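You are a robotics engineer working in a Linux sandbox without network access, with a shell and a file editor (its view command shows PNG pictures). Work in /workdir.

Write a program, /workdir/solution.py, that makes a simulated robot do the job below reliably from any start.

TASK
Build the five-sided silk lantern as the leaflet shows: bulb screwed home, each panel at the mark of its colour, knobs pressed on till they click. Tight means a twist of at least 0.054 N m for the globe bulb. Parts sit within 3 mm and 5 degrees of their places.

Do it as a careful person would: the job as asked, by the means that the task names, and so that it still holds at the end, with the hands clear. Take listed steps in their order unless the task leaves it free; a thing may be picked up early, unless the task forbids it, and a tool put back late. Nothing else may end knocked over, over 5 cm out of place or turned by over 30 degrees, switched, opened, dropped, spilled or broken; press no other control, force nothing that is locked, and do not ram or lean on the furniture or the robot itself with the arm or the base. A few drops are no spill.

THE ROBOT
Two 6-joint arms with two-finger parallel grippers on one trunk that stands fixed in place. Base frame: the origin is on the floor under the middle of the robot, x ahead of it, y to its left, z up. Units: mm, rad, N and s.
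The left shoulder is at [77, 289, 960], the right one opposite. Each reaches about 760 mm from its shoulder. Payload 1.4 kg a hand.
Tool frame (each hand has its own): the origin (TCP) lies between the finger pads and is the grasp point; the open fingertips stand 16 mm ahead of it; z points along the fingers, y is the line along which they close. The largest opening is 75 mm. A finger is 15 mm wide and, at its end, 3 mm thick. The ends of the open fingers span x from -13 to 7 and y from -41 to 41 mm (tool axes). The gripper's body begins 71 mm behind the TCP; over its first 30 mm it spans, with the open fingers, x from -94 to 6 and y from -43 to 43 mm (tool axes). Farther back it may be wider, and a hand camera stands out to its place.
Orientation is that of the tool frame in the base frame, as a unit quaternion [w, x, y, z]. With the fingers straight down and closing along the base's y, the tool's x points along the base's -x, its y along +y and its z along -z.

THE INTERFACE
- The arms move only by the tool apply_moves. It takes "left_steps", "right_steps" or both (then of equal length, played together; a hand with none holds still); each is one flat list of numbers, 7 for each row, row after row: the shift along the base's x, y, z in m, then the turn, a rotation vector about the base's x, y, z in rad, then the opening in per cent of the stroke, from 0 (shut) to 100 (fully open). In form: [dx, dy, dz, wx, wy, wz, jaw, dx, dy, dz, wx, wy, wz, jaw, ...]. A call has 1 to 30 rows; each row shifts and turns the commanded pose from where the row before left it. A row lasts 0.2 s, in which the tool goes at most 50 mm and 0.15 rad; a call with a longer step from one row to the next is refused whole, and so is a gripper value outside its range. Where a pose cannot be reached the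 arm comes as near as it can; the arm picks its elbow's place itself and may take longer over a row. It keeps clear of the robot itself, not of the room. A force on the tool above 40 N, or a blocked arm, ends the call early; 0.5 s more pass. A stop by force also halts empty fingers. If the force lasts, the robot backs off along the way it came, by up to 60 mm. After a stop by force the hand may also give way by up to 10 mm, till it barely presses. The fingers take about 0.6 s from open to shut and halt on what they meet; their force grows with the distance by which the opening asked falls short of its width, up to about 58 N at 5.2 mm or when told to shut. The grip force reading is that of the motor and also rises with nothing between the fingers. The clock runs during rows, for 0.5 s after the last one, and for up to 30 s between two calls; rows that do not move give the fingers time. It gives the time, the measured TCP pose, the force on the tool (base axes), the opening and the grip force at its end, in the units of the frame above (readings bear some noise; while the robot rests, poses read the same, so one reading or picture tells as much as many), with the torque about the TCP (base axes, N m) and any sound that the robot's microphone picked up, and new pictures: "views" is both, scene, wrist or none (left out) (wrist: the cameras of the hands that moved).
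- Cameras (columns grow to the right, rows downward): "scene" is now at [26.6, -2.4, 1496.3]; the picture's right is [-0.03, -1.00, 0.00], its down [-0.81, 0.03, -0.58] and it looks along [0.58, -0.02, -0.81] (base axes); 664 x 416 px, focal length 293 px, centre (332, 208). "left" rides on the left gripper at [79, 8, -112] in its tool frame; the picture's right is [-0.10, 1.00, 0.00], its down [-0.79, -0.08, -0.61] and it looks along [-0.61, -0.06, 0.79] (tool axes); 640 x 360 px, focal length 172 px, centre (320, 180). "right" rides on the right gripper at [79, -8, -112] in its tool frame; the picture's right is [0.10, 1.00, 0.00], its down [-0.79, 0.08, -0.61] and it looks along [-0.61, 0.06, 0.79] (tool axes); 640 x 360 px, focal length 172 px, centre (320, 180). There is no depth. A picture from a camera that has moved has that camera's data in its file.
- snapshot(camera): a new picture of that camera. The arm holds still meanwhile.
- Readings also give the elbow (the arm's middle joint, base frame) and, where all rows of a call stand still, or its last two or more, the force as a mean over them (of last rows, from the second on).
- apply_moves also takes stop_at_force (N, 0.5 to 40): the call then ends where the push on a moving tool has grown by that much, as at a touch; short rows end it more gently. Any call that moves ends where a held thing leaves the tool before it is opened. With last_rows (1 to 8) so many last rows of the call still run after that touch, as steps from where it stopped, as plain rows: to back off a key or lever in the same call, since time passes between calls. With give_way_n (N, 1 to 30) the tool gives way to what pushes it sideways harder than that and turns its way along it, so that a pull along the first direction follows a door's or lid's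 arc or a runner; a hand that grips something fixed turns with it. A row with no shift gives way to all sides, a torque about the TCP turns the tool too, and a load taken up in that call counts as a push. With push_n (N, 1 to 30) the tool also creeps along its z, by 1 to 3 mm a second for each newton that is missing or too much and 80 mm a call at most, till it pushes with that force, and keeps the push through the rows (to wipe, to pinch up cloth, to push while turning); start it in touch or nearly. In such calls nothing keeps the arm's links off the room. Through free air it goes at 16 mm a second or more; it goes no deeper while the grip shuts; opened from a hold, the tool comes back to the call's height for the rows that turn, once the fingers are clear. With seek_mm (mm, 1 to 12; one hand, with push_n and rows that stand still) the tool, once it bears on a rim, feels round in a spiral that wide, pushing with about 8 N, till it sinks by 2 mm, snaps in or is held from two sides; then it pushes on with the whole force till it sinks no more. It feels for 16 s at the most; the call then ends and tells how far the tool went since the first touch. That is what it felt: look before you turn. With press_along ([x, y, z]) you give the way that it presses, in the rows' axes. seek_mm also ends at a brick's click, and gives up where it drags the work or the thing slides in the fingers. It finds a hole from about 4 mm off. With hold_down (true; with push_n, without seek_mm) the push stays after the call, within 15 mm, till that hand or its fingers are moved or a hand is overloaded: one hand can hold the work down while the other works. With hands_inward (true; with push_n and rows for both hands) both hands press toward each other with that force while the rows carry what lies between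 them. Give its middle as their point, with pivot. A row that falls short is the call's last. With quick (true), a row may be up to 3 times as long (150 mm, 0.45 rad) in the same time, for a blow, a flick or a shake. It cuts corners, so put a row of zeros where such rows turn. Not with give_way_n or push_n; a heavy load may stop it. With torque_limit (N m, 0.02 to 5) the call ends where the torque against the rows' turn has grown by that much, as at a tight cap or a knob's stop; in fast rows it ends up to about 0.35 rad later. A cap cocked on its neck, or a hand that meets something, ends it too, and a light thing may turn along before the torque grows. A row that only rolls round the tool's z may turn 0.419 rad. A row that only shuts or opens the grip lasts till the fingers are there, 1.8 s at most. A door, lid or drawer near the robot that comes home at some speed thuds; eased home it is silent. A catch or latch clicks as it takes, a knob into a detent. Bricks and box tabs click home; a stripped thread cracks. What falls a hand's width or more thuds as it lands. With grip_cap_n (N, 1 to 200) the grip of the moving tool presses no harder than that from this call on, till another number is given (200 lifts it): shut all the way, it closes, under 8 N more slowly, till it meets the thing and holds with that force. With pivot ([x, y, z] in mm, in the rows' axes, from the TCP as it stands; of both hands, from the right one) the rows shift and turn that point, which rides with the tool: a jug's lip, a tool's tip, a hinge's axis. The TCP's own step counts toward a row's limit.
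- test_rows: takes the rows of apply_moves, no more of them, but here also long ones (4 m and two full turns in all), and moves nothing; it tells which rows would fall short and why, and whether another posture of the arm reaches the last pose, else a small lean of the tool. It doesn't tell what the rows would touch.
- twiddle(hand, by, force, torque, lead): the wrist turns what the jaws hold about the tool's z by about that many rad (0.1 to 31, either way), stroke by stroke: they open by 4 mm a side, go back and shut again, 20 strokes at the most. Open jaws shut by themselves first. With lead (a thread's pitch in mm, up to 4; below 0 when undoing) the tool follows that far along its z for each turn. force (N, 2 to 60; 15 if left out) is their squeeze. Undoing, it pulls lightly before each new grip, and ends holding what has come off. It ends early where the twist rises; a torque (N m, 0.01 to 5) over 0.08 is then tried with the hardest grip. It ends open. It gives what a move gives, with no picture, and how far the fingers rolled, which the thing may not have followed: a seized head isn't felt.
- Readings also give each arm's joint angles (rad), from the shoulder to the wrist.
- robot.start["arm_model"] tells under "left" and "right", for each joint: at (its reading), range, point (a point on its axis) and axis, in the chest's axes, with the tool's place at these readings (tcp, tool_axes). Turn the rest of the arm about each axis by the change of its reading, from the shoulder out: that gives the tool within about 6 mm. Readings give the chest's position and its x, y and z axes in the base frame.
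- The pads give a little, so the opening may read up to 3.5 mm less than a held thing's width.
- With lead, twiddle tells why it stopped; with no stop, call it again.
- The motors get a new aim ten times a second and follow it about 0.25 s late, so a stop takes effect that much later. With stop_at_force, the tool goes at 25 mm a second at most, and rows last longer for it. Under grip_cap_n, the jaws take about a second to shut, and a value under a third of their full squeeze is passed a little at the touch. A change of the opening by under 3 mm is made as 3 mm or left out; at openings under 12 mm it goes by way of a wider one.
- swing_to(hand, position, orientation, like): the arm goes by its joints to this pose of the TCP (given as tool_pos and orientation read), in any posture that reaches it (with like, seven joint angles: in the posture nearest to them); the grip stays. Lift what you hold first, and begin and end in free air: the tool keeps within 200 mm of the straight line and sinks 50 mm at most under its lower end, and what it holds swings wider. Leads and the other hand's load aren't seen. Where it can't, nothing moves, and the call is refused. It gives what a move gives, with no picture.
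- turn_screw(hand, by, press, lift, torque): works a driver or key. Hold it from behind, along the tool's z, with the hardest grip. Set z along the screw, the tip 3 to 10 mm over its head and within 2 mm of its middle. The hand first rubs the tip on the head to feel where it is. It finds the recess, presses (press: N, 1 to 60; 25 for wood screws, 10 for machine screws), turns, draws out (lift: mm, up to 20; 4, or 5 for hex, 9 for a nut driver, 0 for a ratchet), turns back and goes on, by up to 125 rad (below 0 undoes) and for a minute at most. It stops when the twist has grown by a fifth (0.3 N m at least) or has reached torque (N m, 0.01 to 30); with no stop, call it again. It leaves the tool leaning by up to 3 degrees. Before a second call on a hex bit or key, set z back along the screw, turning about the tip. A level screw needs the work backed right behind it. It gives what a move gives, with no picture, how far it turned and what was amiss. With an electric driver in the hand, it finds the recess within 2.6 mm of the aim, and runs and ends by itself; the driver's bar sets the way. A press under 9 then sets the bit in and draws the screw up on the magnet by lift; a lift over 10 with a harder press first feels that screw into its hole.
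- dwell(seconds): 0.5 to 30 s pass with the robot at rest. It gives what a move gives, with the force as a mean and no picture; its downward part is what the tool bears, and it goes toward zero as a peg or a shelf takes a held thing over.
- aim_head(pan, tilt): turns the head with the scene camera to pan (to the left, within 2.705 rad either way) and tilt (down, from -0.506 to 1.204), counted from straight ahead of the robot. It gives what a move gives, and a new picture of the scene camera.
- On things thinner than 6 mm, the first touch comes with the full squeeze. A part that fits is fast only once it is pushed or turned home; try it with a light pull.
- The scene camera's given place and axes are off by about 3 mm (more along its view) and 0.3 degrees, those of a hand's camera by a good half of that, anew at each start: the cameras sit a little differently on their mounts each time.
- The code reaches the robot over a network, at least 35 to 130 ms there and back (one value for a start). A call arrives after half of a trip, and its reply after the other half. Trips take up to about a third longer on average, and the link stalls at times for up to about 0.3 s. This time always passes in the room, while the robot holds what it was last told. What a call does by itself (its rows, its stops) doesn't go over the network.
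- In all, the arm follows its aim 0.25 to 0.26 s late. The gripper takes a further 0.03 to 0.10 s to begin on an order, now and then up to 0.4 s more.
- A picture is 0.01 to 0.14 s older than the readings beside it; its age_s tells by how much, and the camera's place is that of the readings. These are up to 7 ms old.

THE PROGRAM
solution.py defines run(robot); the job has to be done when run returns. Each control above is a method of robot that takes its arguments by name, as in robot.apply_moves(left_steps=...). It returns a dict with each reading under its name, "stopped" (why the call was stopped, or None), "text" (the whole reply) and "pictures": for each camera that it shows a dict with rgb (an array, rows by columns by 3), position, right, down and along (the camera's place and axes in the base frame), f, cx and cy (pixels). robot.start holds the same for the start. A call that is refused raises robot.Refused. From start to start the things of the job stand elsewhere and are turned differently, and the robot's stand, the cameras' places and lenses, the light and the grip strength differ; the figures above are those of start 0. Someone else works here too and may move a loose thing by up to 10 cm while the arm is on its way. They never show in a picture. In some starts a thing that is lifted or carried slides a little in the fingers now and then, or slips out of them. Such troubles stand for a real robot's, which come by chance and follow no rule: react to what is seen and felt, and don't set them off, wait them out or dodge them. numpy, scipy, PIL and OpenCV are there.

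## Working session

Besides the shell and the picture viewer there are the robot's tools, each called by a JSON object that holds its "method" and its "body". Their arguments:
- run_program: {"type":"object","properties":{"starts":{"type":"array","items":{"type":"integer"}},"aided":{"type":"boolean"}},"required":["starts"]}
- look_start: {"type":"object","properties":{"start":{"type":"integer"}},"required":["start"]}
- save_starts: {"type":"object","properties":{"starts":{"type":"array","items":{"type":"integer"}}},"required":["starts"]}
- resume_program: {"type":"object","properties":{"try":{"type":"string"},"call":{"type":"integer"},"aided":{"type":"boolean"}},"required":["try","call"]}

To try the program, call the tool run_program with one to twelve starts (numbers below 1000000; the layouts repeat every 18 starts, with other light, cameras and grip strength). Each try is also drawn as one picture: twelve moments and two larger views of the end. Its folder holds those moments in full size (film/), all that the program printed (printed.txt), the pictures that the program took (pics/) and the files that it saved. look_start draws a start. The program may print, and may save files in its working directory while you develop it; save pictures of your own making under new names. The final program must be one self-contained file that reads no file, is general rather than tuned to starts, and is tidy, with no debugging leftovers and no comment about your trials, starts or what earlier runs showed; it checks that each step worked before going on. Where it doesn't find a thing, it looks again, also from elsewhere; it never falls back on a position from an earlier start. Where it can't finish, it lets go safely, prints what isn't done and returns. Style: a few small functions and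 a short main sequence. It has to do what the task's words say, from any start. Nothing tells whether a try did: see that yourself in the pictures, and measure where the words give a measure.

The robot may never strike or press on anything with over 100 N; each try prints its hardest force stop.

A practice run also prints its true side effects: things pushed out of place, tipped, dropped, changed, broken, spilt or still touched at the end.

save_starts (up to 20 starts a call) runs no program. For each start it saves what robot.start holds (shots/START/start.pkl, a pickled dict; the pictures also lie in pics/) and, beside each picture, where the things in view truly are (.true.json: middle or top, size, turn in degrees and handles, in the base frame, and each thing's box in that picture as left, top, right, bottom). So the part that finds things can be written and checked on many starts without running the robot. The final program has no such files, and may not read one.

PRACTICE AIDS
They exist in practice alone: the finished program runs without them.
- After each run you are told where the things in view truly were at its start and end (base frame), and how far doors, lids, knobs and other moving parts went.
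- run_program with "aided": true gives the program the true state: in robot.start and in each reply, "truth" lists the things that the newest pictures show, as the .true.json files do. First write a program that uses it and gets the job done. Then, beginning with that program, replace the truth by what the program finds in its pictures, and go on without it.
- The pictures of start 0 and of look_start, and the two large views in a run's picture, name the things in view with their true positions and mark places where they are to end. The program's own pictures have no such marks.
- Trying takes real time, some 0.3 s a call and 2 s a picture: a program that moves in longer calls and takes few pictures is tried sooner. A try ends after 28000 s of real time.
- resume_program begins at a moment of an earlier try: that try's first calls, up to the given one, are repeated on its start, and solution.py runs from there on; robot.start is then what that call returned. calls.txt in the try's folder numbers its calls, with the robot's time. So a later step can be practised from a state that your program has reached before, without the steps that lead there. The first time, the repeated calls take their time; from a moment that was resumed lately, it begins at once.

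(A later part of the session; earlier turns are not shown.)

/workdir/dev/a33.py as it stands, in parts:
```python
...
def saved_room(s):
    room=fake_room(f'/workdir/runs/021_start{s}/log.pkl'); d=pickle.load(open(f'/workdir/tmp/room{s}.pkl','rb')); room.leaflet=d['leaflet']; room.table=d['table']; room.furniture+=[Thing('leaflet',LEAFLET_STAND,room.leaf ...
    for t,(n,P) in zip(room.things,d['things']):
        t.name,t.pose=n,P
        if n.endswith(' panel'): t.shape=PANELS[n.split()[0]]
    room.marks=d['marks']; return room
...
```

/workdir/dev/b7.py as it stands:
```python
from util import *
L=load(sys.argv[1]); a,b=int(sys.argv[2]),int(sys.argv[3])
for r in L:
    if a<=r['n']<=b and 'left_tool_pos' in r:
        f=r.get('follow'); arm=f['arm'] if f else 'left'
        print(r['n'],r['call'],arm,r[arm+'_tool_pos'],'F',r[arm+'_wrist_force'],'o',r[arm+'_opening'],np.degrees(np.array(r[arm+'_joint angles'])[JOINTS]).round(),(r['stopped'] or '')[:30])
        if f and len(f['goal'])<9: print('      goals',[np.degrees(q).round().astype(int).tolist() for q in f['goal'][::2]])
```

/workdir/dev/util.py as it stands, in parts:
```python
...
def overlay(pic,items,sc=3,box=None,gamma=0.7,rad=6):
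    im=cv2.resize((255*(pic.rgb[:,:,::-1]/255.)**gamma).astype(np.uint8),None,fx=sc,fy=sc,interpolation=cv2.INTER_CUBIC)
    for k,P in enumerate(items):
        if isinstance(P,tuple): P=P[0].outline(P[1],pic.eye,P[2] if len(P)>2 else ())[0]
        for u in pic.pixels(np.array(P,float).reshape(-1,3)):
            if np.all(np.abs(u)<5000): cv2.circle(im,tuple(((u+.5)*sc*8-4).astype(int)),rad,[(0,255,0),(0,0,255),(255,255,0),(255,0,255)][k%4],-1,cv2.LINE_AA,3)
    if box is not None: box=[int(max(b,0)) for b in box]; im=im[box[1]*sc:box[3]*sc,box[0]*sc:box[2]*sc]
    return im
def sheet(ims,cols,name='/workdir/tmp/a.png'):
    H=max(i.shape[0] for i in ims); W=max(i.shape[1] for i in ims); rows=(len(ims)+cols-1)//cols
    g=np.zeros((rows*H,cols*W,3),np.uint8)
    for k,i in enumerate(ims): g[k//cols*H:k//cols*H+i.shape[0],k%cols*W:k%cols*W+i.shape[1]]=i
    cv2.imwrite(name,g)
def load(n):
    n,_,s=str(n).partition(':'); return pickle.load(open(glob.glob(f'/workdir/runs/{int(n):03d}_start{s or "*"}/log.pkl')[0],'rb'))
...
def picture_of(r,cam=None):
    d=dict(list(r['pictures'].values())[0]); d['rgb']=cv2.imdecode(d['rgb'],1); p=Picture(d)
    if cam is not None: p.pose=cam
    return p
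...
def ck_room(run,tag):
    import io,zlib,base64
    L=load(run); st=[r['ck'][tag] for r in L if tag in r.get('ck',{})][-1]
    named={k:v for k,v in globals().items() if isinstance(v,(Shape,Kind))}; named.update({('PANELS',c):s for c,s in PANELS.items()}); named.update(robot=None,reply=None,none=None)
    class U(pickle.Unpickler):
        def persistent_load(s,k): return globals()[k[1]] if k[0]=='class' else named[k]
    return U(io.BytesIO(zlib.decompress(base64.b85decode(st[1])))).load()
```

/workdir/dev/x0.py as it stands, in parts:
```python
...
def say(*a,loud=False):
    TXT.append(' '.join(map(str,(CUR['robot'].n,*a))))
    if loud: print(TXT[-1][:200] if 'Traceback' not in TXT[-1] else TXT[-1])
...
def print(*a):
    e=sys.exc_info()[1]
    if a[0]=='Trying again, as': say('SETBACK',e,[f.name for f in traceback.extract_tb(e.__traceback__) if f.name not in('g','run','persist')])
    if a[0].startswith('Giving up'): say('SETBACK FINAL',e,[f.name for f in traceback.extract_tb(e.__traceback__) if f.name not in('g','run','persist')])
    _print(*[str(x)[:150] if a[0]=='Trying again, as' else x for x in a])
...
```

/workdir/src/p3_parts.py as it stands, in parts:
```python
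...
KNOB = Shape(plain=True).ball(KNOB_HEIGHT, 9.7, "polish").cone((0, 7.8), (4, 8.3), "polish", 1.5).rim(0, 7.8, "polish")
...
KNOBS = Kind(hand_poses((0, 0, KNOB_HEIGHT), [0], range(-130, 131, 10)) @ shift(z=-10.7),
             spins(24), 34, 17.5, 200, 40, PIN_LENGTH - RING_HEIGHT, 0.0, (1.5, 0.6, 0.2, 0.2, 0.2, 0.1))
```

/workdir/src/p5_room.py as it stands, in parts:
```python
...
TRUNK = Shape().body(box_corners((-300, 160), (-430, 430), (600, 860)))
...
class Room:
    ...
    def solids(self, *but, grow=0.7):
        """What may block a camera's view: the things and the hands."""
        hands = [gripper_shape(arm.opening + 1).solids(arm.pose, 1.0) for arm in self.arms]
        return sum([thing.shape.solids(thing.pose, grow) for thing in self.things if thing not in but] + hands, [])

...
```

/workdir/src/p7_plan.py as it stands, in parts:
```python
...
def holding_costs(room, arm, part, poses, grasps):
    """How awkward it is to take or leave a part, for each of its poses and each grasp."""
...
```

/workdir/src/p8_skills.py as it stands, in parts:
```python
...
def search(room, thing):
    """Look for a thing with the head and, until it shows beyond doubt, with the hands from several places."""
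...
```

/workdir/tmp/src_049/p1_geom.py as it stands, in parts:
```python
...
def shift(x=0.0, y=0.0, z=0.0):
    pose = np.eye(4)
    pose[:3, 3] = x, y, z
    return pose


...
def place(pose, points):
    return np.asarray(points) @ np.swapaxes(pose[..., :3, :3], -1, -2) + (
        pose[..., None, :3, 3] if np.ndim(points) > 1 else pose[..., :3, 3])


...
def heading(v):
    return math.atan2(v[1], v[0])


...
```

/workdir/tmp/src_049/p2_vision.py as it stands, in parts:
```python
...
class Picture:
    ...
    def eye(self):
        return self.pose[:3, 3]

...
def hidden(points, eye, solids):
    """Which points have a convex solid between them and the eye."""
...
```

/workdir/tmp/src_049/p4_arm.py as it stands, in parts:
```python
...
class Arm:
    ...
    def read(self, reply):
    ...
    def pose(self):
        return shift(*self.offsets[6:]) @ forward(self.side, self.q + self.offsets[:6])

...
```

```bash
cd /workdir; cat dev/util.py; cat dev/a33.py; cat dev/dry.py | head -90; cat dev/dryall.sh
```

```text
import sys,glob,pickle,os,json,time
_src=''.join(open(f).read() for f in sorted(glob.glob('/workdir/src/p*.py')))
exec(compile(_src,'src','exec'))
np.set_printoptions(precision=2,suppress=True,linewidth=180)
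def overlay(pic,items,sc=3,box=None,gamma=0.7,rad=6):
    im=cv2.resize((255*(pic.rgb[:,:,::-1]/255.)**gamma).astype(np.uint8),None,fx=sc,fy=sc,interpolation=cv2.INTER_CUBIC)
    for k,P in enumerate(items):
        if isinstance(P,tuple): P=P[0].outline(P[1],pic.eye,P[2] if len(P)>2 else ())[0]
        for u in pic.pixels(np.array(P,float).reshape(-1,3)):
            if np.all(np.abs(u)<5000): cv2.circle(im,tuple(((u+.5)*sc*8-4).astype(int)),rad,[(0,255,0),(0,0,255),(255,255,0),(255,0,255)][k%4],-1,cv2.LINE_AA,3)
    if box is not None: box=[int(max(b,0)) for b in box]; im=im[box[1]*sc:box[3]*sc,box[0]*sc:box[2]*sc]
    return im
def sheet(ims,cols,name='/workdir/tmp/a.png'):
    H=max(i.shape[0] for i in ims); W=max(i.shape[1] for i in ims); rows=(len(ims)+cols-1)//cols
    g=np.zeros((rows*H,cols*W,3),np.uint8)
    for k,i in enumerate(ims): g[k//cols*H:k//cols*H+i.shape[0],k%cols*W:k%cols*W+i.shape[1]]=i
    cv2.imwrite(name,g)
def load(n):
    n,_,s=str(n).partition(':'); return pickle.load(open(glob.glob(f'/workdir/runs/{int(n):03d}_start{s or "*"}/log.pkl')[0],'rb'))
def truth_base(t): return upright(t['centre'],rad(t['yaw']+90))@shift(-10.13,0,-30)
def shots(n):
    out=[]
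    last={}
    for r in load(n):
        last.update({k:v for k,v in r.items() if k.endswith('opening')})
        if 'cam' in r:
            p=Picture(r['pictures'][r['arm']]); p.pose=r['cam']; p.r=r; p.tool=r['tool']; p.occ=gripper_shape(last[r['arm']+'_opening']).solids(r['tool'],1.0); out.append(p)
    return out
def fitparams(fn,par,views,free,reaches=(3,2,1.5,1.5,1.2,1.2),sig=(3,3,3,2,2,2),verbose=True):
    """views: list of [pic, pose, others]; poses are refitted (weak prior); par dict; free names"""
    n=len(free); exp=[v[1].copy() for v in views]
    for reach in reaches:
        H=np.eye(n)*1e-2; g=np.zeros(n); keepers=[]; tot=0; ok=0; ss=0
        S=fn(**par); Sd=[fn(**{**par,k:par[k]+1e-3}) for k in free]
        for v,e in zip(views,exp):
            pic,P,oth=v; pts,tan,lay=S.outline(P,pic.eye,oth); px,nr=pic.outward(pts,tan); keep=pic.contains(px)
            D=[]
            for s in Sd:
                p2=s.outline(P,pic.eye,oth)[0]
                if len(p2)!=len(pts):
                    from scipy.spatial import cKDTree; p2=p2[cKDTree(p2).query(pts)[1]]
                D.append((((pic.pixels(p2)-px)*nr).sum(1)/1e-3).clip(-20,20))
            D=np.array(D).T[keep]
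            f=Fit.__new__(Fit); f.pose=P; A,gap,ql,_=f.measure(pic,oth,S,reach); A=A[:,:6]
            w=(ql>0.08)/(1+(gap/(0.4*reach))**2)**2/0.25
            pr=np.linalg.inv(spread(sig)); Hpp=A.T*w@A+pr; bp=A.T@(w*gap)+pr@twist_to(P,e); Hpd=A.T*w@D
            Hi=np.linalg.inv(Hpp); H+=D.T*w@D-Hpd.T@Hi@Hpd; g+=D.T@(w*gap)-Hpd.T@Hi@bp; keepers.append((Hi,bp,Hpd))
            good=(ql>0.08)&(np.abs(gap)<0.6); tot+=len(gap); ok+=good.sum(); ss+=(gap[good]**2).sum()
        d=np.linalg.solve(H,g)
        for k,x in zip(free,d): par[k]+=x
        for v,(Hi,bp,Hpd) in zip(views,keepers): v[1]=nudged(v[1],Hi@(bp-Hpd@d))
    if verbose: print({k:(round(float(par[k]),2),round(float(s),2)) for k,s in zip(free,np.sqrt(np.diag(np.linalg.inv(H))))},ok,tot,round((ss/max(ok,1))**.5,2))
    return par
def probe(pic,pts):
    px=pic.pixels(np.array(pts,float)).round().astype(int); return np.array(tones(cv2.blur(pic.rgb,(3,3))[px[:,1],px[:,0]])).T

def picture_of(r,cam=None):
    d=dict(list(r['pictures'].values())[0]); d['rgb']=cv2.imdecode(d['rgb'],1); p=Picture(d)
    if cam is not None: p.pose=cam
    return p
def cases(run,key=''):
    for r in load(run):
        for c in r.get('refit',[]):
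            if key in c['tag']:
                get=lambda n: globals()[n] if isinstance(n,str) else globals()[n[0]][n[1]]
                yield dict(c,n=r['n'],pic=picture_of(r,c['cam']),shape=Group(*[(get(n),at) for n,at in c['members']]),others=[o.astype(float) for o in c['others']],truth=r.get('truth'))
if os.path.exists('/workdir/tmp/a.png'): os.remove('/workdir/tmp/a.png')
def ck_room(run,tag):
    import io,zlib,base64
    L=load(run); st=[r['ck'][tag] for r in L if tag in r.get('ck',{})][-1]
    named={k:v for k,v in globals().items() if isinstance(v,(Shape,Kind))}; named.update({('PANELS',c):s for c,s in PANELS.items()}); named.update(robot=None,reply=None,none=None)
    class U(pickle.Unpickler):
        def persistent_load(s,k): return globals()[k[1]] if k[0]=='class' else named[k]
    return U(io.BytesIO(zlib.decompress(base64.b85decode(st[1])))).load()
from util import *
import util
class Fake:
    Refused=Exception
    def __init__(s,f):
        s.L=pickle.load(open(f,'rb')); s.start=s.L[0]; s.r=next(r for r in s.L if r['call']=='aim_head')
    def aim_head(s,**k): return s.r
def fake_room(f):
    room=Room(Fake(f)); room.parked={'left','right'}; return room
def saved_room(s):
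    room=fake_room(f'/workdir/runs/021_start{s}/log.pkl'); d=pickle.load(open(f'/workdir/tmp/room{s}.pkl','rb')); room.leaflet=d['leaflet']; room.table=d['table']; room.furniture+=[Thing('leaflet',LEAFLET_STAND,room.leaflet),Thing("furniture", furniture_shape(), room.table)]; stock(room)
    for t,(n,P) in zip(room.things,d['things']):
        t.name,t.pose=n,P
        if n.endswith(' panel'): t.shape=PANELS[n.split()[0]]
    room.marks=d['marks']; return room
if __name__=='__main__':
  ims=[]; _bf=util.best_fit
  def bf(*a,**k):
    f=_bf(*a,**k); sh.append('%.2f'%(f[0])); return f
  util.best_fit=bf
  for s in map(int,sys.argv[2:]):
    room=fake_room(glob.glob(f'/workdir/runs/{int(sys.argv[1]):03d}_start{s}/log.pkl')[0]); t=time.time(); sh=[]; survey(room); T=room.robot.r['truth']
    room.leaflet=room.furniture[1].pose; pickle.dump(dict(leaflet=room.leaflet,table=room.table,things=[(t.name,t.pose) for t in room.things],marks=room.marks),open(f'/workdir/tmp/room{s}.pkl','wb'))
    out=[]
    for th in room.things:
        c={'base':[10.13,0,30],'ring':[0,0,5],'bulb':[0,0,32.5],'post':[0,0,58],'knob':[0,0,10]}.get(th.name,[0,0,55])
        key=th.name.split()[0] if 'rack' not in th.name else 'xx'; tt=[x for x in T if key in x['name'] and (key!='bulb' or 'globe' in x['name'])]
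        if tt and key not in('post','knob','ring'):
            d=min(np.linalg.norm(place(th.pose@r,np.array(c,float))[:2]-x['centre'][:2]) for x in tt for r in (spins(5) if key=='base' else spins(1))); out.append('%s%.0f'%(key[0:2],d))
    tb=truth_base([x for x in T if 'base' in x['name']][0]); k0=round((heading(tb[:3,0])-heading(room.base.pose[:3,0]))/FIFTH)
    print(s,' '.join(sh),'|',' '.join(out),''.join(room.marks[(k+k0)%5][0] for k in range(5)),'%.0fs'%(time.time()-t))
    p=Picture(room.robot.r['pictures']['scene']); c=p.pixels(place(room.leaflet,np.array([-180.,-200,0])))
    ims.append(overlay(p,[(th.shape,th.pose,room.solids(th)) for th in room.things],2,(c[0]-130,c[1]-70,c[0]+130,c[1]+90),rad=4))
  sheet(ims,3,'/workdir/tmp/a%s.png'%sys.argv[2])
# dry.py S..: whole job on an ideal kinematic robot, vision stubbed; checks logic and planning
from a33 import *
import util,traceback
class Dry:
    Refused=KeyError
    def __init__(s,room,start):
        s.room,s.start,s.n,s.turns=room,start,0,0; s.q={}; s.cmd={}; s.op={'left':75.,'right':75.}; s.worst=(99,'')
        for a in room.arms: s.q[a.name]=a.q.copy(); s.cmd[a.name]=forward(a.side,a.q)
    def reply(s,**more):
        s.n+=1; r=dict(stopped=None,text='',heard='snap' if any(a.held and a.held.name=='knob' and a.push>5 for a in s.room.arms) else None,pictures=s.start['pictures'])
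        for a in s.room.arms:
            q=s.q[a.name]; r.update({a.name+'_joint angles':np.insert(q,2,0),a.name+'_tool_pos':forward(a.side,q)[:3,3],a.name+'_opening':s.op[a.name],a.name+'_wrist_force':[0,0,0],a.name+'_wrist_torque':[0,0,.2*(s.turns>4)]})
        return r
    def apply_moves(s,**k):
        for a in s.room.arms:
            for row in np.reshape(k.get(a.name+'_steps',[]),(-1,7)):
                s.cmd[a.name]=nudged(s.cmd[a.name],row[:6]*[1e3,1e3,1e3,1,1,1]); aim=inverse(a.side,s.cmd[a.name])
                s.q[a.name]=np.clip(s.q[a.name],aim-.8*SLACK[1],aim-.8*SLACK[0]); s.op[a.name]=row[6]*.75
                if row[6]==0:
                    t=min((t for t in s.room.things if t.kind),key=lambda t:t.shape.distance(t.pose,(a.pose@shift(z=8))[None,:3,3])[0]) if not a.held else a.held
                    s.op[a.name]=t.kind.width
        if k.get('grip_cap_n')==8: s.turns+=1
        return s.reply()
    def swing_to(s,hand,like,**k):
        a=getattr(s.room,hand); s.q[hand]=np.delete(like,2); s.cmd[hand]=forward(a.side,s.q[hand]); return s.reply()
    def snapshot(s,**k): return s.reply()
    def aim_head(s,**k): return s.reply()
def desc(m):
    l=lambda P: '%d'%round(math.degrees(math.acos(np.clip(-(P@m.grasp)[2,2],-1,1))))
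    return '%s%.1f(%s>%s)'%(m.arm.name[0],m.cost,l(m.start),l(m.end))
def held(s,arm,*a): arm.hold_doubt=np.eye(6); return True
util.feel_table=lambda a: None; util.spot=lambda room,t,p: Find(1,t.pose); Arm.bear=lambda s,p: setattr(s,'clicked',s.clicked or p>5); Arm.calibrate=lambda s: None; Room.see=lambda *a,**k: True; Room.see_held=held
util.enter=lambda room,arm,host,at,h: (arm.glide(host.pose@at@inv(arm.hold),6),arm.settle(host.pose@at@inv(arm.hold),.5))
_take=util.take; OUT=[]
def take(room,part,m): OUT.append(part.name[:2]+':'+desc(m)); _take(room,part,m)
util.take=take
_r=Room.route
def route(s,arm,goal,margin):
    t=time.time(); r=_r(s,arm,goal,margin)
    if r is None: OUT.append('FAIL%d'%margin)
    elif time.time()-t>1.5 or len(r)>3: OUT.append('[%d,%.0fs]'%(len(r),time.time()-t))
    return r
Room.route=route
_sp=util.screwing_plan
def sp(room): r=_sp(room); OUT.append('screw:%s%d/%d'%(r[0].name[0],*r[1:])); return r
util.screwing_plan=sp
if __name__=='__main__':
  for s in map(int,sys.argv[1:]):
    t=time.time(); room=saved_room(s); marks=room.marks; names=[p.name.split()[0] for p in room.panels]; d=Dry(room,room.robot.start); room.robot=room.left.robot=room.right.robot=d; room.parked=set(); OUT.clear()
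    for p in room.panels: p.play=(0.5,1,0.3,3,0.2,1)
    ans=[marks,names]; util.matched=lambda v: ans.pop(0)
    for f in sum(JOB.values(),[])[1:]+[stand_down]:
        try: f(room)
        except Setback as e: OUT.append('!!%s %s'%(e,[f.name for f in traceback.extract_tb(e.__traceback__)][1:])); break
    print(s,*OUT,'calls',d.n,'%ds'%(time.time()-t),flush=True)
export OMP_NUM_THREADS=1; cd /workdir/dev
(python dry.py 0 1 2 3 4 5 6 7 8 > ../tmp/d1.txt 2>&1 &  python dry.py 9 10 11 12 13 14 15 16 17 > ../tmp/d2.txt 2>&1; wait); cat ../tmp/d1.txt ../tmp/d2.txt | sed -E 's/ [a-z]{2}:[lr]0\.[0-9]\([0-9>]*\)/./g' | cut -c1-520
```

```bash
cd /workdir/dev; python b7.py 052:48 863 872 | cut -c1-250; cat > t.py <<'E'
import glob,re,collections
H=collections.defaultdict(list)
for f in sorted(glob.glob('/workdir/runs/04[89]_start*/say.txt')+glob.glob('/workdir/runs/05[02]_start*/say.txt')):
    part=None; last=None
    for l in open(f):
        m=re.search(r'(TAKE|HOLDING) (\w+ panel|\w+)',l)
        if m: part=m.group(2).split()[-1]
        m=re.search(r'bear \[(\S+) (\S+) (\S+)',l)
        if m: last=float(m.group(3))
        elif last is not None and 'apply' not in l:
            H[part].append(last); last=None
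import numpy as np
for k,v in H.items(): print(k,len(v),np.sort(v)[:5],np.median(v),np.sort(v)[-4:])
E
python t.py
```

```text
863 aim_head left [226.2, 467.9, 995.9] F [1.2, 0.3, 0.9] o 34.1 [-41.   1. 100.  81.  87. -34.] 
864 apply_moves left [255.0, 235.3, 905.7] F [0.3, 0.8, -0.1] o 34.1 [  12.   -7.  128.   67.   68. -101.] 
      goals [[12, -7, 128, 67, 68, -101]]
866 apply_moves left [459.1, -103.8, 964.2] F [-1.7, 2.1, -1.2] o 30.0 [ 47.  35.  71.  35. 109.  74.] 
867 apply_moves left [501.7, -5.3, 775.3] F [-1.3, 0.9, 0.2] o 30.0 [ 41.  63.  58.  47. 124.  73.] 
      goals [[52, 0, 90, 20, 91, 73], [41, 63, 57, 48, 125, 74]]
869 apply_moves left [179.6, -296.2, 1207.2] F [0.2, -2.1, 2.0] o 30.0 [78. 24. 65.  7. 98. 37.] 
      goals [[94, 7, 69, -11, 86, 20], [-41, 2, 99, 80, 87, -34]]
870 swing_to left [181.1, -296.1, 1204.2] F [-0.7, 1.7, -1.5] o 30.0 [78. 24. 65.  7. 98. 37.] 
871 swing_to left [181.1, -296.2, 1204.2] F [-1.5, 1.2, -1.5] o 30.0 [78. 24. 65.  7. 98. 37.] 
872 apply_moves left [227.3, 468.6, 993.9] F [0.6, 0.1, 0.7] o 30.0 [-41.   2. 100.  80.  87. -34.] 
      goals [[-41, 2, 99, 80, 87, -34]]
bulb 21 [-14.8   0.2   0.6   0.7   0.8] 1.6 [2.4 2.5 2.6 3.1]
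post 90 [-1.4 -1.  -0.8 -0.8 -0.6] 0.8 [3.3 3.4 4.3 4.3]
panel 82 [-2.6 -2.  -1.8 -1.5 -1.5] 1.1 [ 4.3  6.8  9.8 10.1]
ring 16 [-2.5 -2.  -2.  -1.3 -1.2] -0.5 [0.3 0.3 0.9 1.1]
knob 62 [-2.7 -2.4 -2.2 -2.2 -1.5] 0.5 [2.6 2.7 2.8 3.5]
```

```bash
cd /workdir/dev; cat > t.py <<'E'
from a33 import *
for s in (1,3,12,15,6,13):
    r=saved_room(s)
    for k in r.knobs:
        if k.pose[0,3]<215:
            out=[]
            for arm in r.arms:
                c=holding_costs(r,arm,k,k.pose@KNOBS.turns,KNOBS.grasps)
                T=(k.pose@KNOBS.turns)[:,None]@KNOBS.grasps
                for i in np.argsort(c.ravel())[:6]:
                    a,b=np.unravel_index(i,c.shape)
                    if c[a,b]<np.inf:
                        ball=place(k.pose,np.array([[0,0,10.2],[-9,0,10.2],[9,0,10.2]])); ball=k.pose[:3,3]+np.array([[-9,0,10.2],[0,0,10.2],[9,0,10.2]])
                        v=[''.join('x' if h else 'o' for h in hidden(ball,place(T[a,b]@shift(z=-d),arm.mount[:3,3]),TRUNK.solids(np.eye(4)))) for d in (90,55,38,0)]
                        out.append('%s%.1f y%d l%d %s'%(arm.name[0],c[a,b],math.degrees(heading(-T[a,b][:3,0])),math.degrees(math.acos(-T[a,b][2,2])),'/'.join(v)))
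            print(s,k.pose[:2,3].round(),' | '.join(out))
E
python t.py
```

```text
1 [ 185. -128.] l0.7 y0 l19 ooo/ooo/ooo/xxo | l4.1 y0 l9 xoo/xxo/xxx/xxx | r0.6 y0 l19 ooo/ooo/ooo/xxo | r1.4 y0 l29 ooo/ooo/ooo/ooo | r4.1 y0 l9 ooo/xxo/xxx/xxx
3 [193. 256.] l0.4 y14 l20 ooo/ooo/ooo/ooo | l0.6 y-15 l20 ooo/ooo/ooo/ooo | l2.6 y-30 l20 ooo/ooo/ooo/ooo | l3.6 y30 l20 ooo/ooo/ooo/ooo | l3.6 y-30 l30 ooo/ooo/ooo/ooo | l3.9 y14 l10 ooo/ooo/xoo/xxx
3 [205.  63.] l0.2 y0 l20 ooo/ooo/ooo/ooo | l0.2 y-15 l20 ooo/ooo/ooo/ooo | l0.2 y14 l20 ooo/ooo/ooo/ooo | l0.2 y29 l20 ooo/ooo/ooo/ooo | l0.2 y-30 l20 ooo/ooo/ooo/ooo | l0.3 y0 l30 ooo/ooo/ooo/ooo | r0.2 y-15 l20 ooo/ooo/ooo/ooo | r0.2 y0 l20 ooo/ooo/ooo/ooo | r0.2 y-30 l20 ooo/ooo/ooo/ooo | r0.3 y14 l20 ooo/ooo/ooo/ooo | r0.4 y0 l30 ooo/ooo/ooo/ooo | r0.4 y-45 l30 ooo/ooo/ooo/ooo
12 [201. 141.] l0.2 y30 l20 ooo/ooo/ooo/ooo | l0.6 y45 l30 ooo/ooo/ooo/ooo | l0.8 y30 l30 ooo/ooo/ooo/ooo | l1.3 y45 l40 ooo/ooo/ooo/ooo | l4.7 y0 l10 ooo/ooo/ooo/xxx | l4.7 y-15 l10 ooo/ooo/ooo/xxx | r4.7 y-15 l10 ooo/ooo/ooo/xxx | r4.7 y0 l10 ooo/ooo/ooo/xxx | r4.9 y-30 l10 ooo/ooo/ooo/xxx | r5.2 y15 l10 ooo/ooo/ooo/xxx
12 [190. 235.] l0.4 y0 l20 ooo/ooo/ooo/ooo | l0.7 y14 l20 ooo/ooo/ooo/ooo | l1.2 y-15 l19 ooo/ooo/ooo/ooo | l4.8 y0 l10 ooo/xoo/xxo/xxx | l4.9 y14 l10 ooo/xoo/xxo/xxx
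15 [200.  80.] l0.2 y0 l20 ooo/ooo/ooo/ooo | l0.2 y15 l19 ooo/ooo/ooo/ooo | l0.2 y-14 l20 ooo/ooo/ooo/ooo | l0.3 y30 l19 ooo/ooo/ooo/ooo | l0.3 y-29 l20 ooo/ooo/ooo/ooo | l0.3 y15 l29 ooo/ooo/ooo/ooo | r0.2 y-14 l20 ooo/ooo/ooo/ooo | r0.2 y0 l20 ooo/ooo/ooo/ooo | r0.3 y-29 l20 ooo/ooo/ooo/ooo | r0.4 y15 l19 ooo/ooo/ooo/ooo | r0.8 y-14 l30 ooo/ooo/ooo/ooo | r0.8 y-29 l30 ooo/ooo/ooo/ooo
6 [208. 137.] l0.2 y0 l20 ooo/ooo/ooo/ooo | l0.2 y15 l20 ooo/ooo/ooo/ooo | l0.2 y-14 l20 ooo/ooo/ooo/ooo | l0.2 y30 l20 ooo/ooo/ooo/ooo | l0.2 y-30 l20 ooo/ooo/ooo/ooo | l0.3 y-14 l30 ooo/ooo/ooo/ooo | r0.2 y-30 l20 ooo/ooo/ooo/ooo | r0.2 y-14 l20 ooo/ooo/ooo/ooo | r0.3 y-14 l30 ooo/ooo/ooo/ooo | r0.5 y-45 l20 ooo/ooo/ooo/ooo | r0.7 y-45 l30 ooo/ooo/ooo/ooo | r1.2 y-30 l30 ooo/ooo/ooo/ooo
13 [209. 304.] l0.9 y0 l20 ooo/ooo/ooo/ooo | l1.0 y-45 l20 ooo/ooo/ooo/ooo | l1.1 y-29 l20 ooo/ooo/ooo/ooo | l1.8 y-14 l20 ooo/ooo/ooo/ooo | l4.5 y-29 l10 ooo/ooo/ooo/ooo | l4.5 y30 l10 ooo/ooo/ooo/ooo
```

```bash
cd /workdir; awk '$1>=60 && $1<=260' runs/052_start48/say.txt | cut -c1-150 | grep -v "see base" | head -150
```

```text
60   spot bulb [481.7 447.5 745.5] 0.65
60     l see bulb 48/0.84 [4.2 -1.5 0.1 0.1 0.1 0.6] 
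60   size_up [2.2 -0.3 0.0 0.1 0.1 0.7]
60 TAKE bulb left cost 0.9 lean 33 50 [479.6 448.8 745.5]
62     l see bulb 61/1.00 [0.2 1.5 2.2 0.1 -0.2 -1.2] 
67     l see bulb 59/0.98 [-2.1 -1.7 -0.5 -0.1 0.1 -3.0] 
70   gripped 39.1 [-0.2 -0.0 -1.0 0.0 -0.2 0.0] F [-1.0 -0.4 0.7]
72     l held bulb 26/0.65 [-22.3 12.4 -40.9 1.2 -1.0 2.8] 
74   witness at [-188.7 86.0 120.2] lean 29
75     l held bulb 36/0.92 [57.9 28.3 -59.2 0.9 -0.5 0.8] 
76     r held bulb 51/0.74 [54.9 28.6 -61.2 0.8 -3.8 0.7] 
78    glide [0.3 2.7 12.2 0.8 -0.6 -0.5] F [0.1 0.1 0.7] o 39.1
79     l held bulb 37/0.99 [42.7 24.0 -40.0 1.1 -0.7 0.0] 
80     r held bulb 54/0.82 [42.1 24.9 -40.9 0.7 -1.3 -0.4] 
80    aimed [0.7 2.0 12.2 0.4 -1.4 0.3] F [0.1 0.1 0.7] o 39.1
87    settle [0.8 -0.0 9.5 -1.3 -1.6 -0.1] F [0.1 0.2 0.5] o 39.1
88    dip [0.5 0.9 7.6 -0.9 -1.5 -0.0] F [-0.1 0.5 1.4] o 39.1
90    dip [-0.7 -0.8 5.2 -0.8 -0.2 0.6] F [1.6 0.1 3.9] o 39.1
93    dip [-3.8 -0.8 10.2 -1.0 -0.1 0.7] F [1.3 -1.2 -0.5] o 39.1
94    glide [-0.4 -2.4 15.1 -0.6 -0.1 -0.0] F [-1.0 1.3 -0.6] o 39.1
95     l held bulb 41/0.85 [43.9 17.6 -43.1 7.1 -1.2 -2.6] 
96     r held bulb 46/0.71 [43.8 18.7 -42.2 6.5 0.9 -3.3] 
96 SETBACK the bulb has turned in the fingers ['set_bulb', 'build_in', 'bring', 'put', 'enter', 'take_aim']
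98    glide [3.9 -2.2 12.2 -0.8 -1.4 7.0] F [-2.7 1.9 0.1] o 39.1
98 HOLDING bulb left cost 0.8 lean 52 54 [297.9 26.5 803.6]
98   gripped 39.1 [-0.0 0.0 0.0 -0.0 0.0 -0.0] F [-3.3 -0.6 0.1]
99     l held bulb 42/0.85 [42.5 18.5 -42.9 9.2 0.0 -5.1] 
99    aimed [5.8 -3.1 11.4 -0.8 -4.3 9.6] F [-2.7 1.9 0.1] o 39.1
102   witness at [-165.0 127.1 124.2] lean 39
103     l held bulb 46/0.83 [60.1 35.3 -49.4 11.7 4.3 -8.0] 
104     r held bulb 53/0.77 [61.6 36.5 -48.4 11.0 7.9 -8.8] 
104    aimed [-0.6 2.5 34.9 -0.4 1.8 16.1] F [0.4 -1.1 -1.8] o 39.1
105    settle [0.7 -2.4 31.7 -2.3 1.0 15.9] F [1.1 -0.4 -1.0] o 39.1
106    glide [0.4 0.2 14.7 -0.0 0.0 0.2] F [-0.9 0.9 0.6] o 39.1
107     l held bulb 38/0.81 [47.6 24.3 -38.9 12.1 6.8 -7.8] 
108     r held bulb 48/0.72 [45.6 24.2 -39.6 11.6 4.7 -6.8] 
108    aimed [1.1 -0.7 15.0 -1.5 -0.7 -0.5] F [-0.9 0.9 0.6] o 39.1
115    settle [1.0 -3.0 13.4 -1.1 -0.8 -0.1] F [-1.6 -0.1 0.1] o 39.1
116    dip [-0.3 -1.3 7.9 0.0 -0.2 0.3] F [-0.8 0.4 3.1] o 39.1
117    dip [-2.3 -1.1 7.8 0.4 0.8 0.7] F [-0.1 1.6 3.8] o 39.1
120    dip [-3.0 -3.1 12.6 -0.2 0.9 0.9] F [-0.2 -0.7 -0.8] o 38.9
121    glide [-1.0 -0.9 13.5 0.1 0.3 0.1] F [-0.1 0.8 -0.8] o 38.9
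122     l held bulb 38/0.88 [47.3 24.8 -34.5 10.9 8.1 -7.7] 
123     r held bulb 55/0.82 [44.6 25.5 -35.5 10.6 4.9 -8.1] 
123    aimed [-0.4 -0.6 11.1 0.0 -1.1 -0.8] F [-0.1 0.8 -0.8] o 38.9
130    settle [2.2 -3.0 15.5 0.3 -0.8 -0.1] F [0.7 -1.4 -1.1] o 39.1
131    dip [1.9 0.9 6.7 1.7 -0.7 -0.1] F [-1.1 0.4 0.3] o 39.1
133    dip [-1.4 2.1 5.1 3.0 0.9 0.6] F [0.1 -0.0 4.4] o 39.1
135    dip [-3.9 2.3 11.1 2.6 1.1 0.7] F [0.8 -0.9 -0.3] o 39.1
136    glide [-0.4 1.7 15.5 0.9 -0.7 -0.2] F [1.2 -1.6 -1.7] o 39.1
137    glide [0.3 0.6 36.2 -0.1 -0.8 -0.2] F [-0.4 0.1 -1.3] o 39.1
138   witness at [-121.2 -165.9 123.4] lean 40
139     l held bulb 56/0.85 [59.1 31.8 -54.4 17.4 4.4 -11.2] 
140     r held bulb 39/0.57 [69.4 32.5 -45.8 14.9 22.6 -14.3] 
140 SETBACK the bulb has turned in the fingers ['set_bulb', 'build_in', 'bring', 'put', 'enter', 'take_aim']
140 HOLDING bulb left cost 1.0 lean 55 44 [294.9 16.7 829.0]
140   gripped 39.1 [-0.0 -0.0 0.0 0.0 0.0 -0.0] F [0.1 0.0 -1.4]
140     l held bulb 32/0.83 [68.3 32.0 -45.6 15.5 22.5 -14.1] 
140    aimed [-6.3 -5.2 36.3 -1.9 11.8 13.4] F [0.0 -0.1 -1.4] o 39.1
143   witness at [-150.2 148.3 124.5] lean 39
144     l held bulb 37/0.92 [49.8 38.5 -61.4 16.9 13.1 -21.5] 
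145     r held bulb 45/0.70 [41.9 39.4 -68.0 18.6 0.5 -20.4] 
145 SETBACK the bulb has turned in the fingers ['set_bulb', 'build_in', 'bring', 'put', 'take_aim']
145 HOLDING bulb left cost 0.4 lean 45 16 [295.0 34.7 828.5]
145   gripped 39.1 [-0.0 0.0 -0.0 0.0 -0.0 0.0] F [2.1 -0.4 -0.8]
145     l held bulb 42/0.89 [41.8 40.0 -68.2 19.6 -0.9 -22.2] 
145    aimed [8.7 4.5 37.3 3.7 -12.8 11.3] F [0.7 -2.0 -0.8] o 39.1
148     l held bulb 39/0.83 [-165.1 68.3 3.1 -4.7 -69.2 85.6] 
148    aimed [58.9 -165.4 -18.5 -75.1 -31.0 -89.7] F [-0.2 1.5 0.3] o 38.9
150    settle [58.5 -164.8 -18.8 -74.8 -31.1 -90.0] F [0.3 1.5 -0.4] o 38.9
151    glide [58.2 -165.8 -42.0 -74.5 -31.0 -89.9] F [1.4 0.1 3.0] o 38.9
152    glide [57.9 -165.6 -42.6 -74.5 -30.9 -89.9] F [0.8 1.4 5.7] o 38.9
156   spot bulb [470.5 -4.5 748.9] 0.59
156     l see bulb 46/0.81 [0.2 -0.1 -1.9 0.3 0.2 0.5] 
156   size_up [4.9 1.5 0.1 0.1 0.0 -8.9]
156 TAKE bulb left cost 0.9 lean 42 30 [471.5 -5.4 748.9]
158     l see bulb 39/0.95 [1.0 0.9 0.4 0.0 -0.1 -0.2] 
160     l see bulb 36/0.88 [-1.0 0.7 -0.5 0.0 0.0 0.8] 
162   gripped 38.4 [-0.1 0.0 -0.3 -0.0 0.1 -0.0] F [-1.3 1.0 1.1]
164     l held bulb 30/0.81 [-26.4 19.3 -36.2 -0.8 0.3 -1.0] 
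166   witness at [-174.4 -107.9 127.0] lean 29
167     l held bulb 22/0.60 [38.8 -11.7 -74.7 0.2 -1.1 0.2] 
168     r held bulb 43/0.67 [35.8 -10.7 -75.4 -0.4 -5.7 0.1] 
169    glide [1.8 0.8 13.3 0.4 -0.4 -0.1] F [-0.9 -0.1 0.4] o 38.4
170     l held bulb 31/0.84 [31.7 -7.0 -55.6 -0.2 -0.2 -0.0] 
171     r held bulb 41/0.65 [32.5 -6.7 -55.9 -0.4 1.9 -0.0] 
171    aimed [2.2 1.1 13.5 0.6 -1.0 -0.0] F [-0.9 -0.1 0.4] o 38.4
178    settle [1.9 -1.1 10.7 -0.3 -0.8 -0.1] F [1.0 -0.1 -0.8] o 38.4
179    dip [1.1 1.8 5.5 0.7 -0.6 -0.1] F [0.0 0.8 1.0] o 38.4
181    dip [0.5 1.4 1.6 1.3 -0.3 0.4] F [0.6 0.8 4.0] o 38.4
182    glide [-0.9 -0.5 2.0 0.3 0.3 0.4] F [1.8 -3.5 3.5] o 38.4
183    bear [-0.6 -0.2 1.5 0.4 0.3 0.7] F [0.6 -2.1 3.8] o 38.4
184    bear [-0.9 0.4 2.0 0.5 0.4 0.7] F [0.2 -1.6 0.9] o 38.4
185     l held bulb 28/0.78 [28.7 -6.8 -43.8 0.6 0.7 -0.8] 
186     r held bulb 32/0.74 [26.1 -6.5 -46.0 0.4 -1.7 -0.9] 
186    aimed [1.1 -0.2 1.8 -0.2 -1.5 1.2] F [0.2 -1.6 0.9] o 38.4
189     l see bulb 35/0.85 [-0.2 -0.3 0.5 0.3 -0.3 -0.0] 
189    truth bulb [-0.2 -0.2 84.0] y-9 t0;
190 CHECKPOINT s4
190   screw right 0 80
193     r see bulb 39/0.95 [0.0 -0.1 0.2 0.1 0.0 -0.0] 
```

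```bash
cd /workdir; cat dev/st.py; python dev/st.py 52; awk '$1>=490 && $1<=520' runs/052_start36/say.txt | cut -c1-170; grep -n -B14 -A12 "is not home" runs/052_start52/say.txt | cut -c1-150
```

```text
import sys,glob,re
# st.py run: per-part summary
for d in sorted(glob.glob('/workdir/runs/%03d_start*'%int(sys.argv[1])),key=lambda d:int(d.split('start')[1])):
    out=[]; cur=None
    for l in open(d+'/say.txt'):
        w=l.split()
        if len(w)<2: continue
        if w[1]=='TAKE': cur=[(w[2][:2] if w[3]!='panel' else w[2][0].upper())+('L' if 'left' in w else ''),0,'']; out.append(cur)
        elif cur is None: continue
        elif w[1]=='dip' and prev=='settle': cur[1]+=1
        elif w[1]=='STIR': cur[2]+='s'
        elif w[1]=='witness': cur[2]+='w'
        elif w[1]=='SETBACK': cur[2]+='!(%s@%s)'%(l.split('SETBACK')[1].split('[')[0].strip()[:50],w[0])
        elif w[1] in('ALL',): cur[2]+=' DONE'
        prev=w[1]
    print(d.split('start')[1]+':',' '.join('%s%s%s'%(a,b or '',c) for a,b,c in out),'| calls',l.split()[0])
36: buL1w po po1 po2 po2 po1 po1 B3w BL1 Y2!(the right arm was stopped: stopped in row 3 (right@502) G1 R1 P1 riL1 knL1 knL2 knL1 kn1 knL1 DONE | calls 858
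38: kn buL1w!(the base is not where it was@96)!(no way for the left arm@102)!(no way for the left arm@102)!(no way for the left arm@102)!(no way for the left arm@102)!(no way for the left arm@102)!(no way for the left arm@102)!(no way for the left arm@102)!(no way for the left arm@102)!(no way for the left arm@102)!(no way for the left arm@102)!(FINAL no way for the left arm@102) | calls 102
41: buL bu1w po1 po1 po1 po1 po2 Y1 B1 G1 R1 P1 ri1 knL1 kn1 kn1 kn1 kn1 DONE | calls 721
44: knL buL buL1w po1 po2 po1 po1 po2 Y1 B1 G1 R1 P1 ri1 knL1 kn1 kn1 kn1 kn1 DONE | calls 747
47: knL buL1w po po1 po1 po1 po1 po2 Y1 B1 G1 R1 P1 ri1 knL1 knL1 kn2 kn1 kn1 DONE | calls 771
48: knL buL3w!(the bulb has turned in the fingers@96)ww!(the bulb has turned in the fingers@140)w!(the bulb has turned in the fingers@145) buL1w po1 po3w po1 po1 po1 Y1 B1 G1 R1 P1 riL1 knL1 knL1 knL1 knL!(the left arm was stopped: stopped in row 10 (left @741)!(the knob is not where it was@747) knL!(the knob is not where it was@754) knL!(the left arm was stopped: stopped in row 11 (left @779)!(the knob is not where it was@785) knL knL1!(the knob is not where it was@868)!(the left arm was stopped: out of reach@869)!(no way for the left arm@887)!(no way for the left arm@887)!(no way for the left arm@887)!(no way for the left arm@887)!(no way for the left arm@887)!(no way for the left arm@887)!(no way for the left arm@887)!(no way for the left arm@887)!(no way for the left arm@887)!(FINAL no way for the left arm@887) | calls 887
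50: buL1w po1 po1 po1 po1 po1 Y1 B1 G1 R3w P1 riL!(the left arm was stopped: stopped in row 5 (left h@495) riL!(the ring is not where it was@501) riL1 knL1 knL2 kn!(the right arm was stopped: stopped in row 7 (right@641)!(the knob is not where it was@648) knL kn1 kn1 kn1 DONE | calls 780
52: buL1w po po1 po1 po1 po1 po1 Y1 B1 G2 R3w P3w riL4 knL1 knL1 knL1 kn1 kn1!(the knob is not home@797) kn1 DONE | calls 829
496    settle [-1.0 -1.0 114.0 -0.0 0.3 0.1] F [0.7 -1.8 0.6] o 2.9
497    dip [-1.4 -0.3 108.1 0.9 0.5 -0.1] F [-0.3 0.5 0.7] o 2.9
498    dip [-1.7 1.2 101.8 2.0 0.7 -0.0] F [0.2 1.0 -0.4] o 2.9
499    glide [-1.3 1.4 69.4 0.2 0.3 0.1] F [-0.4 -2.2 0.3] o 2.9
500    glide [-1.0 -0.2 40.2 -0.1 0.2 -0.1] F [0.2 -0.1 -0.2] o 2.9
501    glide [-0.3 -0.4 8.3 -0.1 0.1 -0.1] F [0.4 0.4 1.0] o 2.9
502   [apply_moves] stopped in row 3 (right hand): the force on the tool passed its limit at 40 N (the readings are from after the stop); the commanded pose is now the me
502 SETBACK the right arm was stopped: stopped in row 3 (right hand): the force on the tool passed its limit at 40 N (the readings are from after the stop); the commanded
506    glide [3.0 -0.6 118.2 0.0 -0.6 0.1] F [-0.6 -0.4 -0.6] o 2.9
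506 HOLDING yellow panel right cost 0.7 lean 40 40 [379.5 -87.2 892.3]
506   gripped 2.9 [0.0 0.0 0.0 0.0 0.0 0.0] F [0.5 -0.5 -0.6]
506    aimed [3.0 -0.6 118.2 0.0 -0.6 0.1] F [-0.6 -0.4 -0.6] o 2.9
508     r see base 225/0.77 [-1.1 0.7 -0.6 -0.1 0.1 0.1] 
508    aimed [0.2 -3.9 140.9 -0.5 -0.2 -0.1] F [-0.3 1.7 -0.9] o 2.9
509    settle [-0.2 -1.0 140.8 -0.1 -0.1 -0.0] F [0.4 0.4 -0.5] o 2.9
510    glide [0.7 -0.4 118.0 0.1 -0.1 -0.0] F [-0.8 -1.4 1.1] o 2.9
511     r see base 242/0.73 [1.1 0.0 0.8 0.0 -0.1 -0.1] 
511    aimed [0.8 0.4 117.3 0.2 -0.2 0.0] F [-0.8 -1.4 1.1] o 2.9
512    settle [0.3 -0.6 117.1 0.1 -0.0 -0.0] F [0.7 -1.0 0.3] o 2.9
513    dip [0.1 0.7 108.5 1.4 0.2 -0.0] F [-1.2 0.3 1.3] o 2.9
514    dip [-0.6 2.0 101.8 2.4 0.5 -0.0] F [-0.8 0.7 -0.2] o 2.9
515    glide [0.5 1.2 69.9 0.5 -0.1 0.0] F [-0.3 -1.9 0.3] o 2.9
516    glide [0.1 0.6 39.9 0.2 -0.0 -0.0] F [-0.4 0.2 0.4] o 2.9
517    glide [0.3 0.1 11.4 -0.1 -0.1 -0.0] F [-0.3 -0.0 0.2] o 2.9
518    glide [1.2 0.3 1.9 0.2 -0.3 -0.1] F [-1.5 0.2 4.7] o 2.9
519    bear [1.2 0.2 1.6 0.1 -0.3 -0.1] F [-1.2 -0.3 7.6] o 2.9
520    bear [1.6 -0.1 1.9 0.1 -0.3 0.0] F [-0.8 -0.2 5.5] o 2.9
532-781    settle [-0.4 -0.2 12.6 -0.1 -0.0 -0.1] F [-0.9 1.2 -0.6] o 17.1
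533-782    dip [-0.2 0.5 6.2 0.8 -0.2 0.0] F [0.4 0.5 -0.4] o 17.1
534-785    dip [-0.6 1.3 2.4 1.5 -0.1 0.0] F [-0.4 0.9 4.1] o 17.1
535-786    glide [-0.7 -0.4 3.3 -0.5 0.2 -0.1] F [-0.1 -1.1 3.5] o 17.1
536-787    bear [0.4 0.1 1.7 -0.4 -0.1 -0.1] F [0.1 -1.1 9.0] o 17.1
537-788    bear [1.1 0.1 0.3 -0.5 -0.1 0.0] F [-0.3 -1.3 11.9] o 17.1
538-789    bear [1.6 0.5 -0.1 -0.4 -0.2 0.0] F [-0.2 -0.8 13.9] o 17.1
539-790    bear [1.6 0.8 -0.4 -0.4 -0.2 0.0] F [-0.1 -1.2 17.6] o 17.1
540-791    bear [1.7 1.7 -1.1 -0.4 -0.2 0.0] F [-0.2 -0.0 19.7] o 17.1
541-792    bear [2.1 2.7 -2.4 -0.2 -0.3 0.0] F [-0.4 -0.5 22.1] o 17.1
542-793    bear [2.4 4.1 -3.9 0.2 -0.4 0.0] F [-0.3 -0.8 24.8] o 17.1
543-794    bear [0.2 0.5 2.0 -0.8 0.2 0.0] F [0.2 1.2 1.2] o 17.1
544-797     r see base 532/0.73 [-0.8 0.1 -0.1 -0.2 -0.0 0.1] 
545-797     r see knob 25/0.86 [0.2 -0.2 -0.2 0.1 -0.2 -0.0] 
546:797 SETBACK the knob is not home ['set_knob', 'build_in']
547-797 TAKE knob right cost 1.2 lean 1 0 [433.7 -153.8 894.6]
548-799     r see ring 337/0.78 [0.4 -0.2 -0.7 0.0 0.2 0.2] 
549-799     r see knob 28/1.00 [-0.0 -0.1 -0.6 -1.2 -1.6 -0.0] 
550-801     r see ring 310/0.81 [0.7 -0.2 1.2 0.1 -0.2 -0.4] 
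551-801     r see knob 27/1.00 [0.5 0.9 -0.4 2.0 -2.3 0.0] 
552-804   gripped 18.2 [-0.2 0.0 -0.1 0.0 -0.1 0.0] F [1.5 1.1 0.0]
553-806     r held knob 30/0.76 [-0.1 0.3 0.0 -0.0 -0.0 -0.0] 
554-809     r see ring 245/0.73 [-2.1 1.3 -2.1 -0.2 0.1 0.1] 
555-809     r held knob 35/0.88 [-0.1 0.0 -0.0 -0.0 -0.0 -0.0] 
556-813    glide [0.4 -0.0 15.9 -0.1 -0.1 0.0] F [1.0 2.0 0.5] o 18.2
557-814     r see ring 246/0.80 [0.0 0.2 0.2 0.1 0.0 0.2] 
558-814     r held knob 36/0.90 [0.1 0.0 0.0 -0.0 0.0 -0.0] 
```

```bash
cd /workdir; ls runs/052_start36; grep -l "passed its limit" runs/0[3-5]*_start*/say.txt | while read f; do echo $f; grep -B2 "apply_moves.*passed its limit" $f | cut -c1-110; done | tail -50; python - <<'E'
import pickle
L=pickle.load(open('/workdir/runs/052_start36/log.pkl','rb'))
print([r for r in L if r.get('n')==502][0]['text'])
E
```

```text
calls.txt
film
film.png
log.pkl
pics
printed.txt
say.txt
solution.py
runs/034_start1/say.txt
323     r see yellow panel 50/0.59 [-0.4 0.9 -0.1 1.1 0.2 1.1] 
325   gripped 3.0 [-0.9 0.0 -1.5 0.0 -0.7 0.0] F [0.1 -0.4 2.4]
328   [apply_moves] stopped in row 21 (left hand): the force on the tool passed its limit at 40 N (the reading
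--
335   [apply_moves]  stops so far: 1, the hardest at 40 N
336   [apply_moves]  stops so far: 1, the hardest at 40 N
337   [apply_moves] stopped in row 26 (left hand): the force on the tool passed its limit at 40 N (the reading
runs/035_start6/say.txt
537     r see base 483/0.60 [0.2 -0.1 -0.1 0.0 0.1 -0.0] 
537     r see blue panel 11/0.55 [-0.1 -0.1 -0.0 0.3 -0.2 -0.2] 
541   [apply_moves] stopped in row 1 (right hand): the force on the tool passed its limit at 40 N (the reading
runs/049_start20/say.txt
37     l held knob 8/0.36 [1.3 -0.9 0.0 0.0 0.0 0.0] BAD
39     l held knob 13/0.60 [0.5 0.2 0.0 -0.0 0.0 -0.0] 
47   [apply_moves] stopped in row 9 (left hand): the force on the tool passed its limit at 40 N (the readings 
runs/049_start29/say.txt
155     l held knob 14/0.66 [-1.1 -0.5 -0.0 0.0 -0.0 0.0] 
158     l held knob 18/0.88 [0.3 0.1 0.0 -0.0 0.0 -0.0] 
168   [apply_moves] stopped in row 7 (left hand): the force on the tool passed its limit at 40 N (the readings
runs/049_start30/say.txt
50   gripped 18.1 [-0.6 0.3 -1.0 -0.0 -0.2 0.0] F [0.6 -1.3 0.0]
50     l held knob 15/0.51 [0.1 0.1 0.0 -0.0 0.0 -0.0] 
51   [apply_moves] stopped in row 21 (left hand): the force on the tool passed its limit at 40 N (the readings
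runs/052_start36/say.txt
500    glide [-1.0 -0.2 40.2 -0.1 0.2 -0.1] F [0.2 -0.1 -0.2] o 2.9
501    glide [-0.3 -0.4 8.3 -0.1 0.1 -0.1] F [0.4 0.4 1.0] o 2.9
502   [apply_moves] stopped in row 3 (right hand): the force on the tool passed its limit at 40 N (the reading
time: 791.5
left_tool_pos: [215.7, 473.2, 989.4]
left_orientation: [-0.004, -0.019, 1.0, 0.011]
left_wrist_force: [0.2, 0.1, 0.3]
left_wrist_torque: [-0.01, -0.02, 0.03]
left_opening: 20.2
left_grip_force: 0.0
left_joint angles: [-0.707, -0.035, 0.0, 1.824, 1.344, 1.593, -0.668]
left_elbow: [67.9, 306.9, 1223.9]
right_tool_pos: [372.3, -82.6, 862.6]
right_orientation: [-0.183, 0.727, -0.59, -0.3]
right_wrist_force: [-0.5, 0.0, -1.6]
right_wrist_torque: [0.04, 0.01, 0.02]
right_opening: 2.9
right_grip_force: 57.5
right_joint angles: [0.405, 0.473, 0.0, 1.766, 0.848, 0.853, -1.354]
right_elbow: [189.1, -245.1, 1195.0]
right joints allow a turn about the tool's z of: [3.491, -0.698]
chest position: [-0.2, 0.1, 960.1]
chest axes: [[1.0, 0.0, 0.0], [0.0, 1.0, 0.0], [0.0, 0.0, 1.0]]
head pan, tilt: [-0.002, 1.002]
stops so far: 1, the hardest at 40 N
stopped in row 3 (right hand): the force on the tool passed its limit at 40 N (the readings are from after the stop); the commanded pose is now the measured one
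```

```bash
cd /workdir/dev; cat > t.py <<'E'
from util import *
L=load('052:48'); room=ck_room('052:48','s20'); ims=[]
print([(k.pose[:3,3].round(),k.seated) for k in room.knobs])
for n,p in ((865,(442.2,-49.7,740)),(882,(191.7,207.8,740)),(884,(535.2,-168.4,740)),(886,(467.2,-340,740))):
    r=[r for r in L if r.get('n')==n][0]; pic=picture_of(r); arm=getattr(room,list(r['pictures'])[0])
    rr=[x for x in L if x.get('n',0)<n and 'left_tool_pos' in x][-1]; arm.read(rr); pic.pose=arm.pose@arm.mount
    ims.append(overlay(pic,[(KNOB,shift(*p))]+[(k.shape,k.pose) for k in room.knobs if k.seated][:3],1,rad=5))
sheet(ims,2)
E
python t.py
```

```text
[(array([358.,  -7., 897.]), True), (array([261.,  89., 892.]), True), (array([223.,  13., 894.]), True), (array([345.,  76., 894.]), True), (array([5000.,    0.,  740.]), False)]
```

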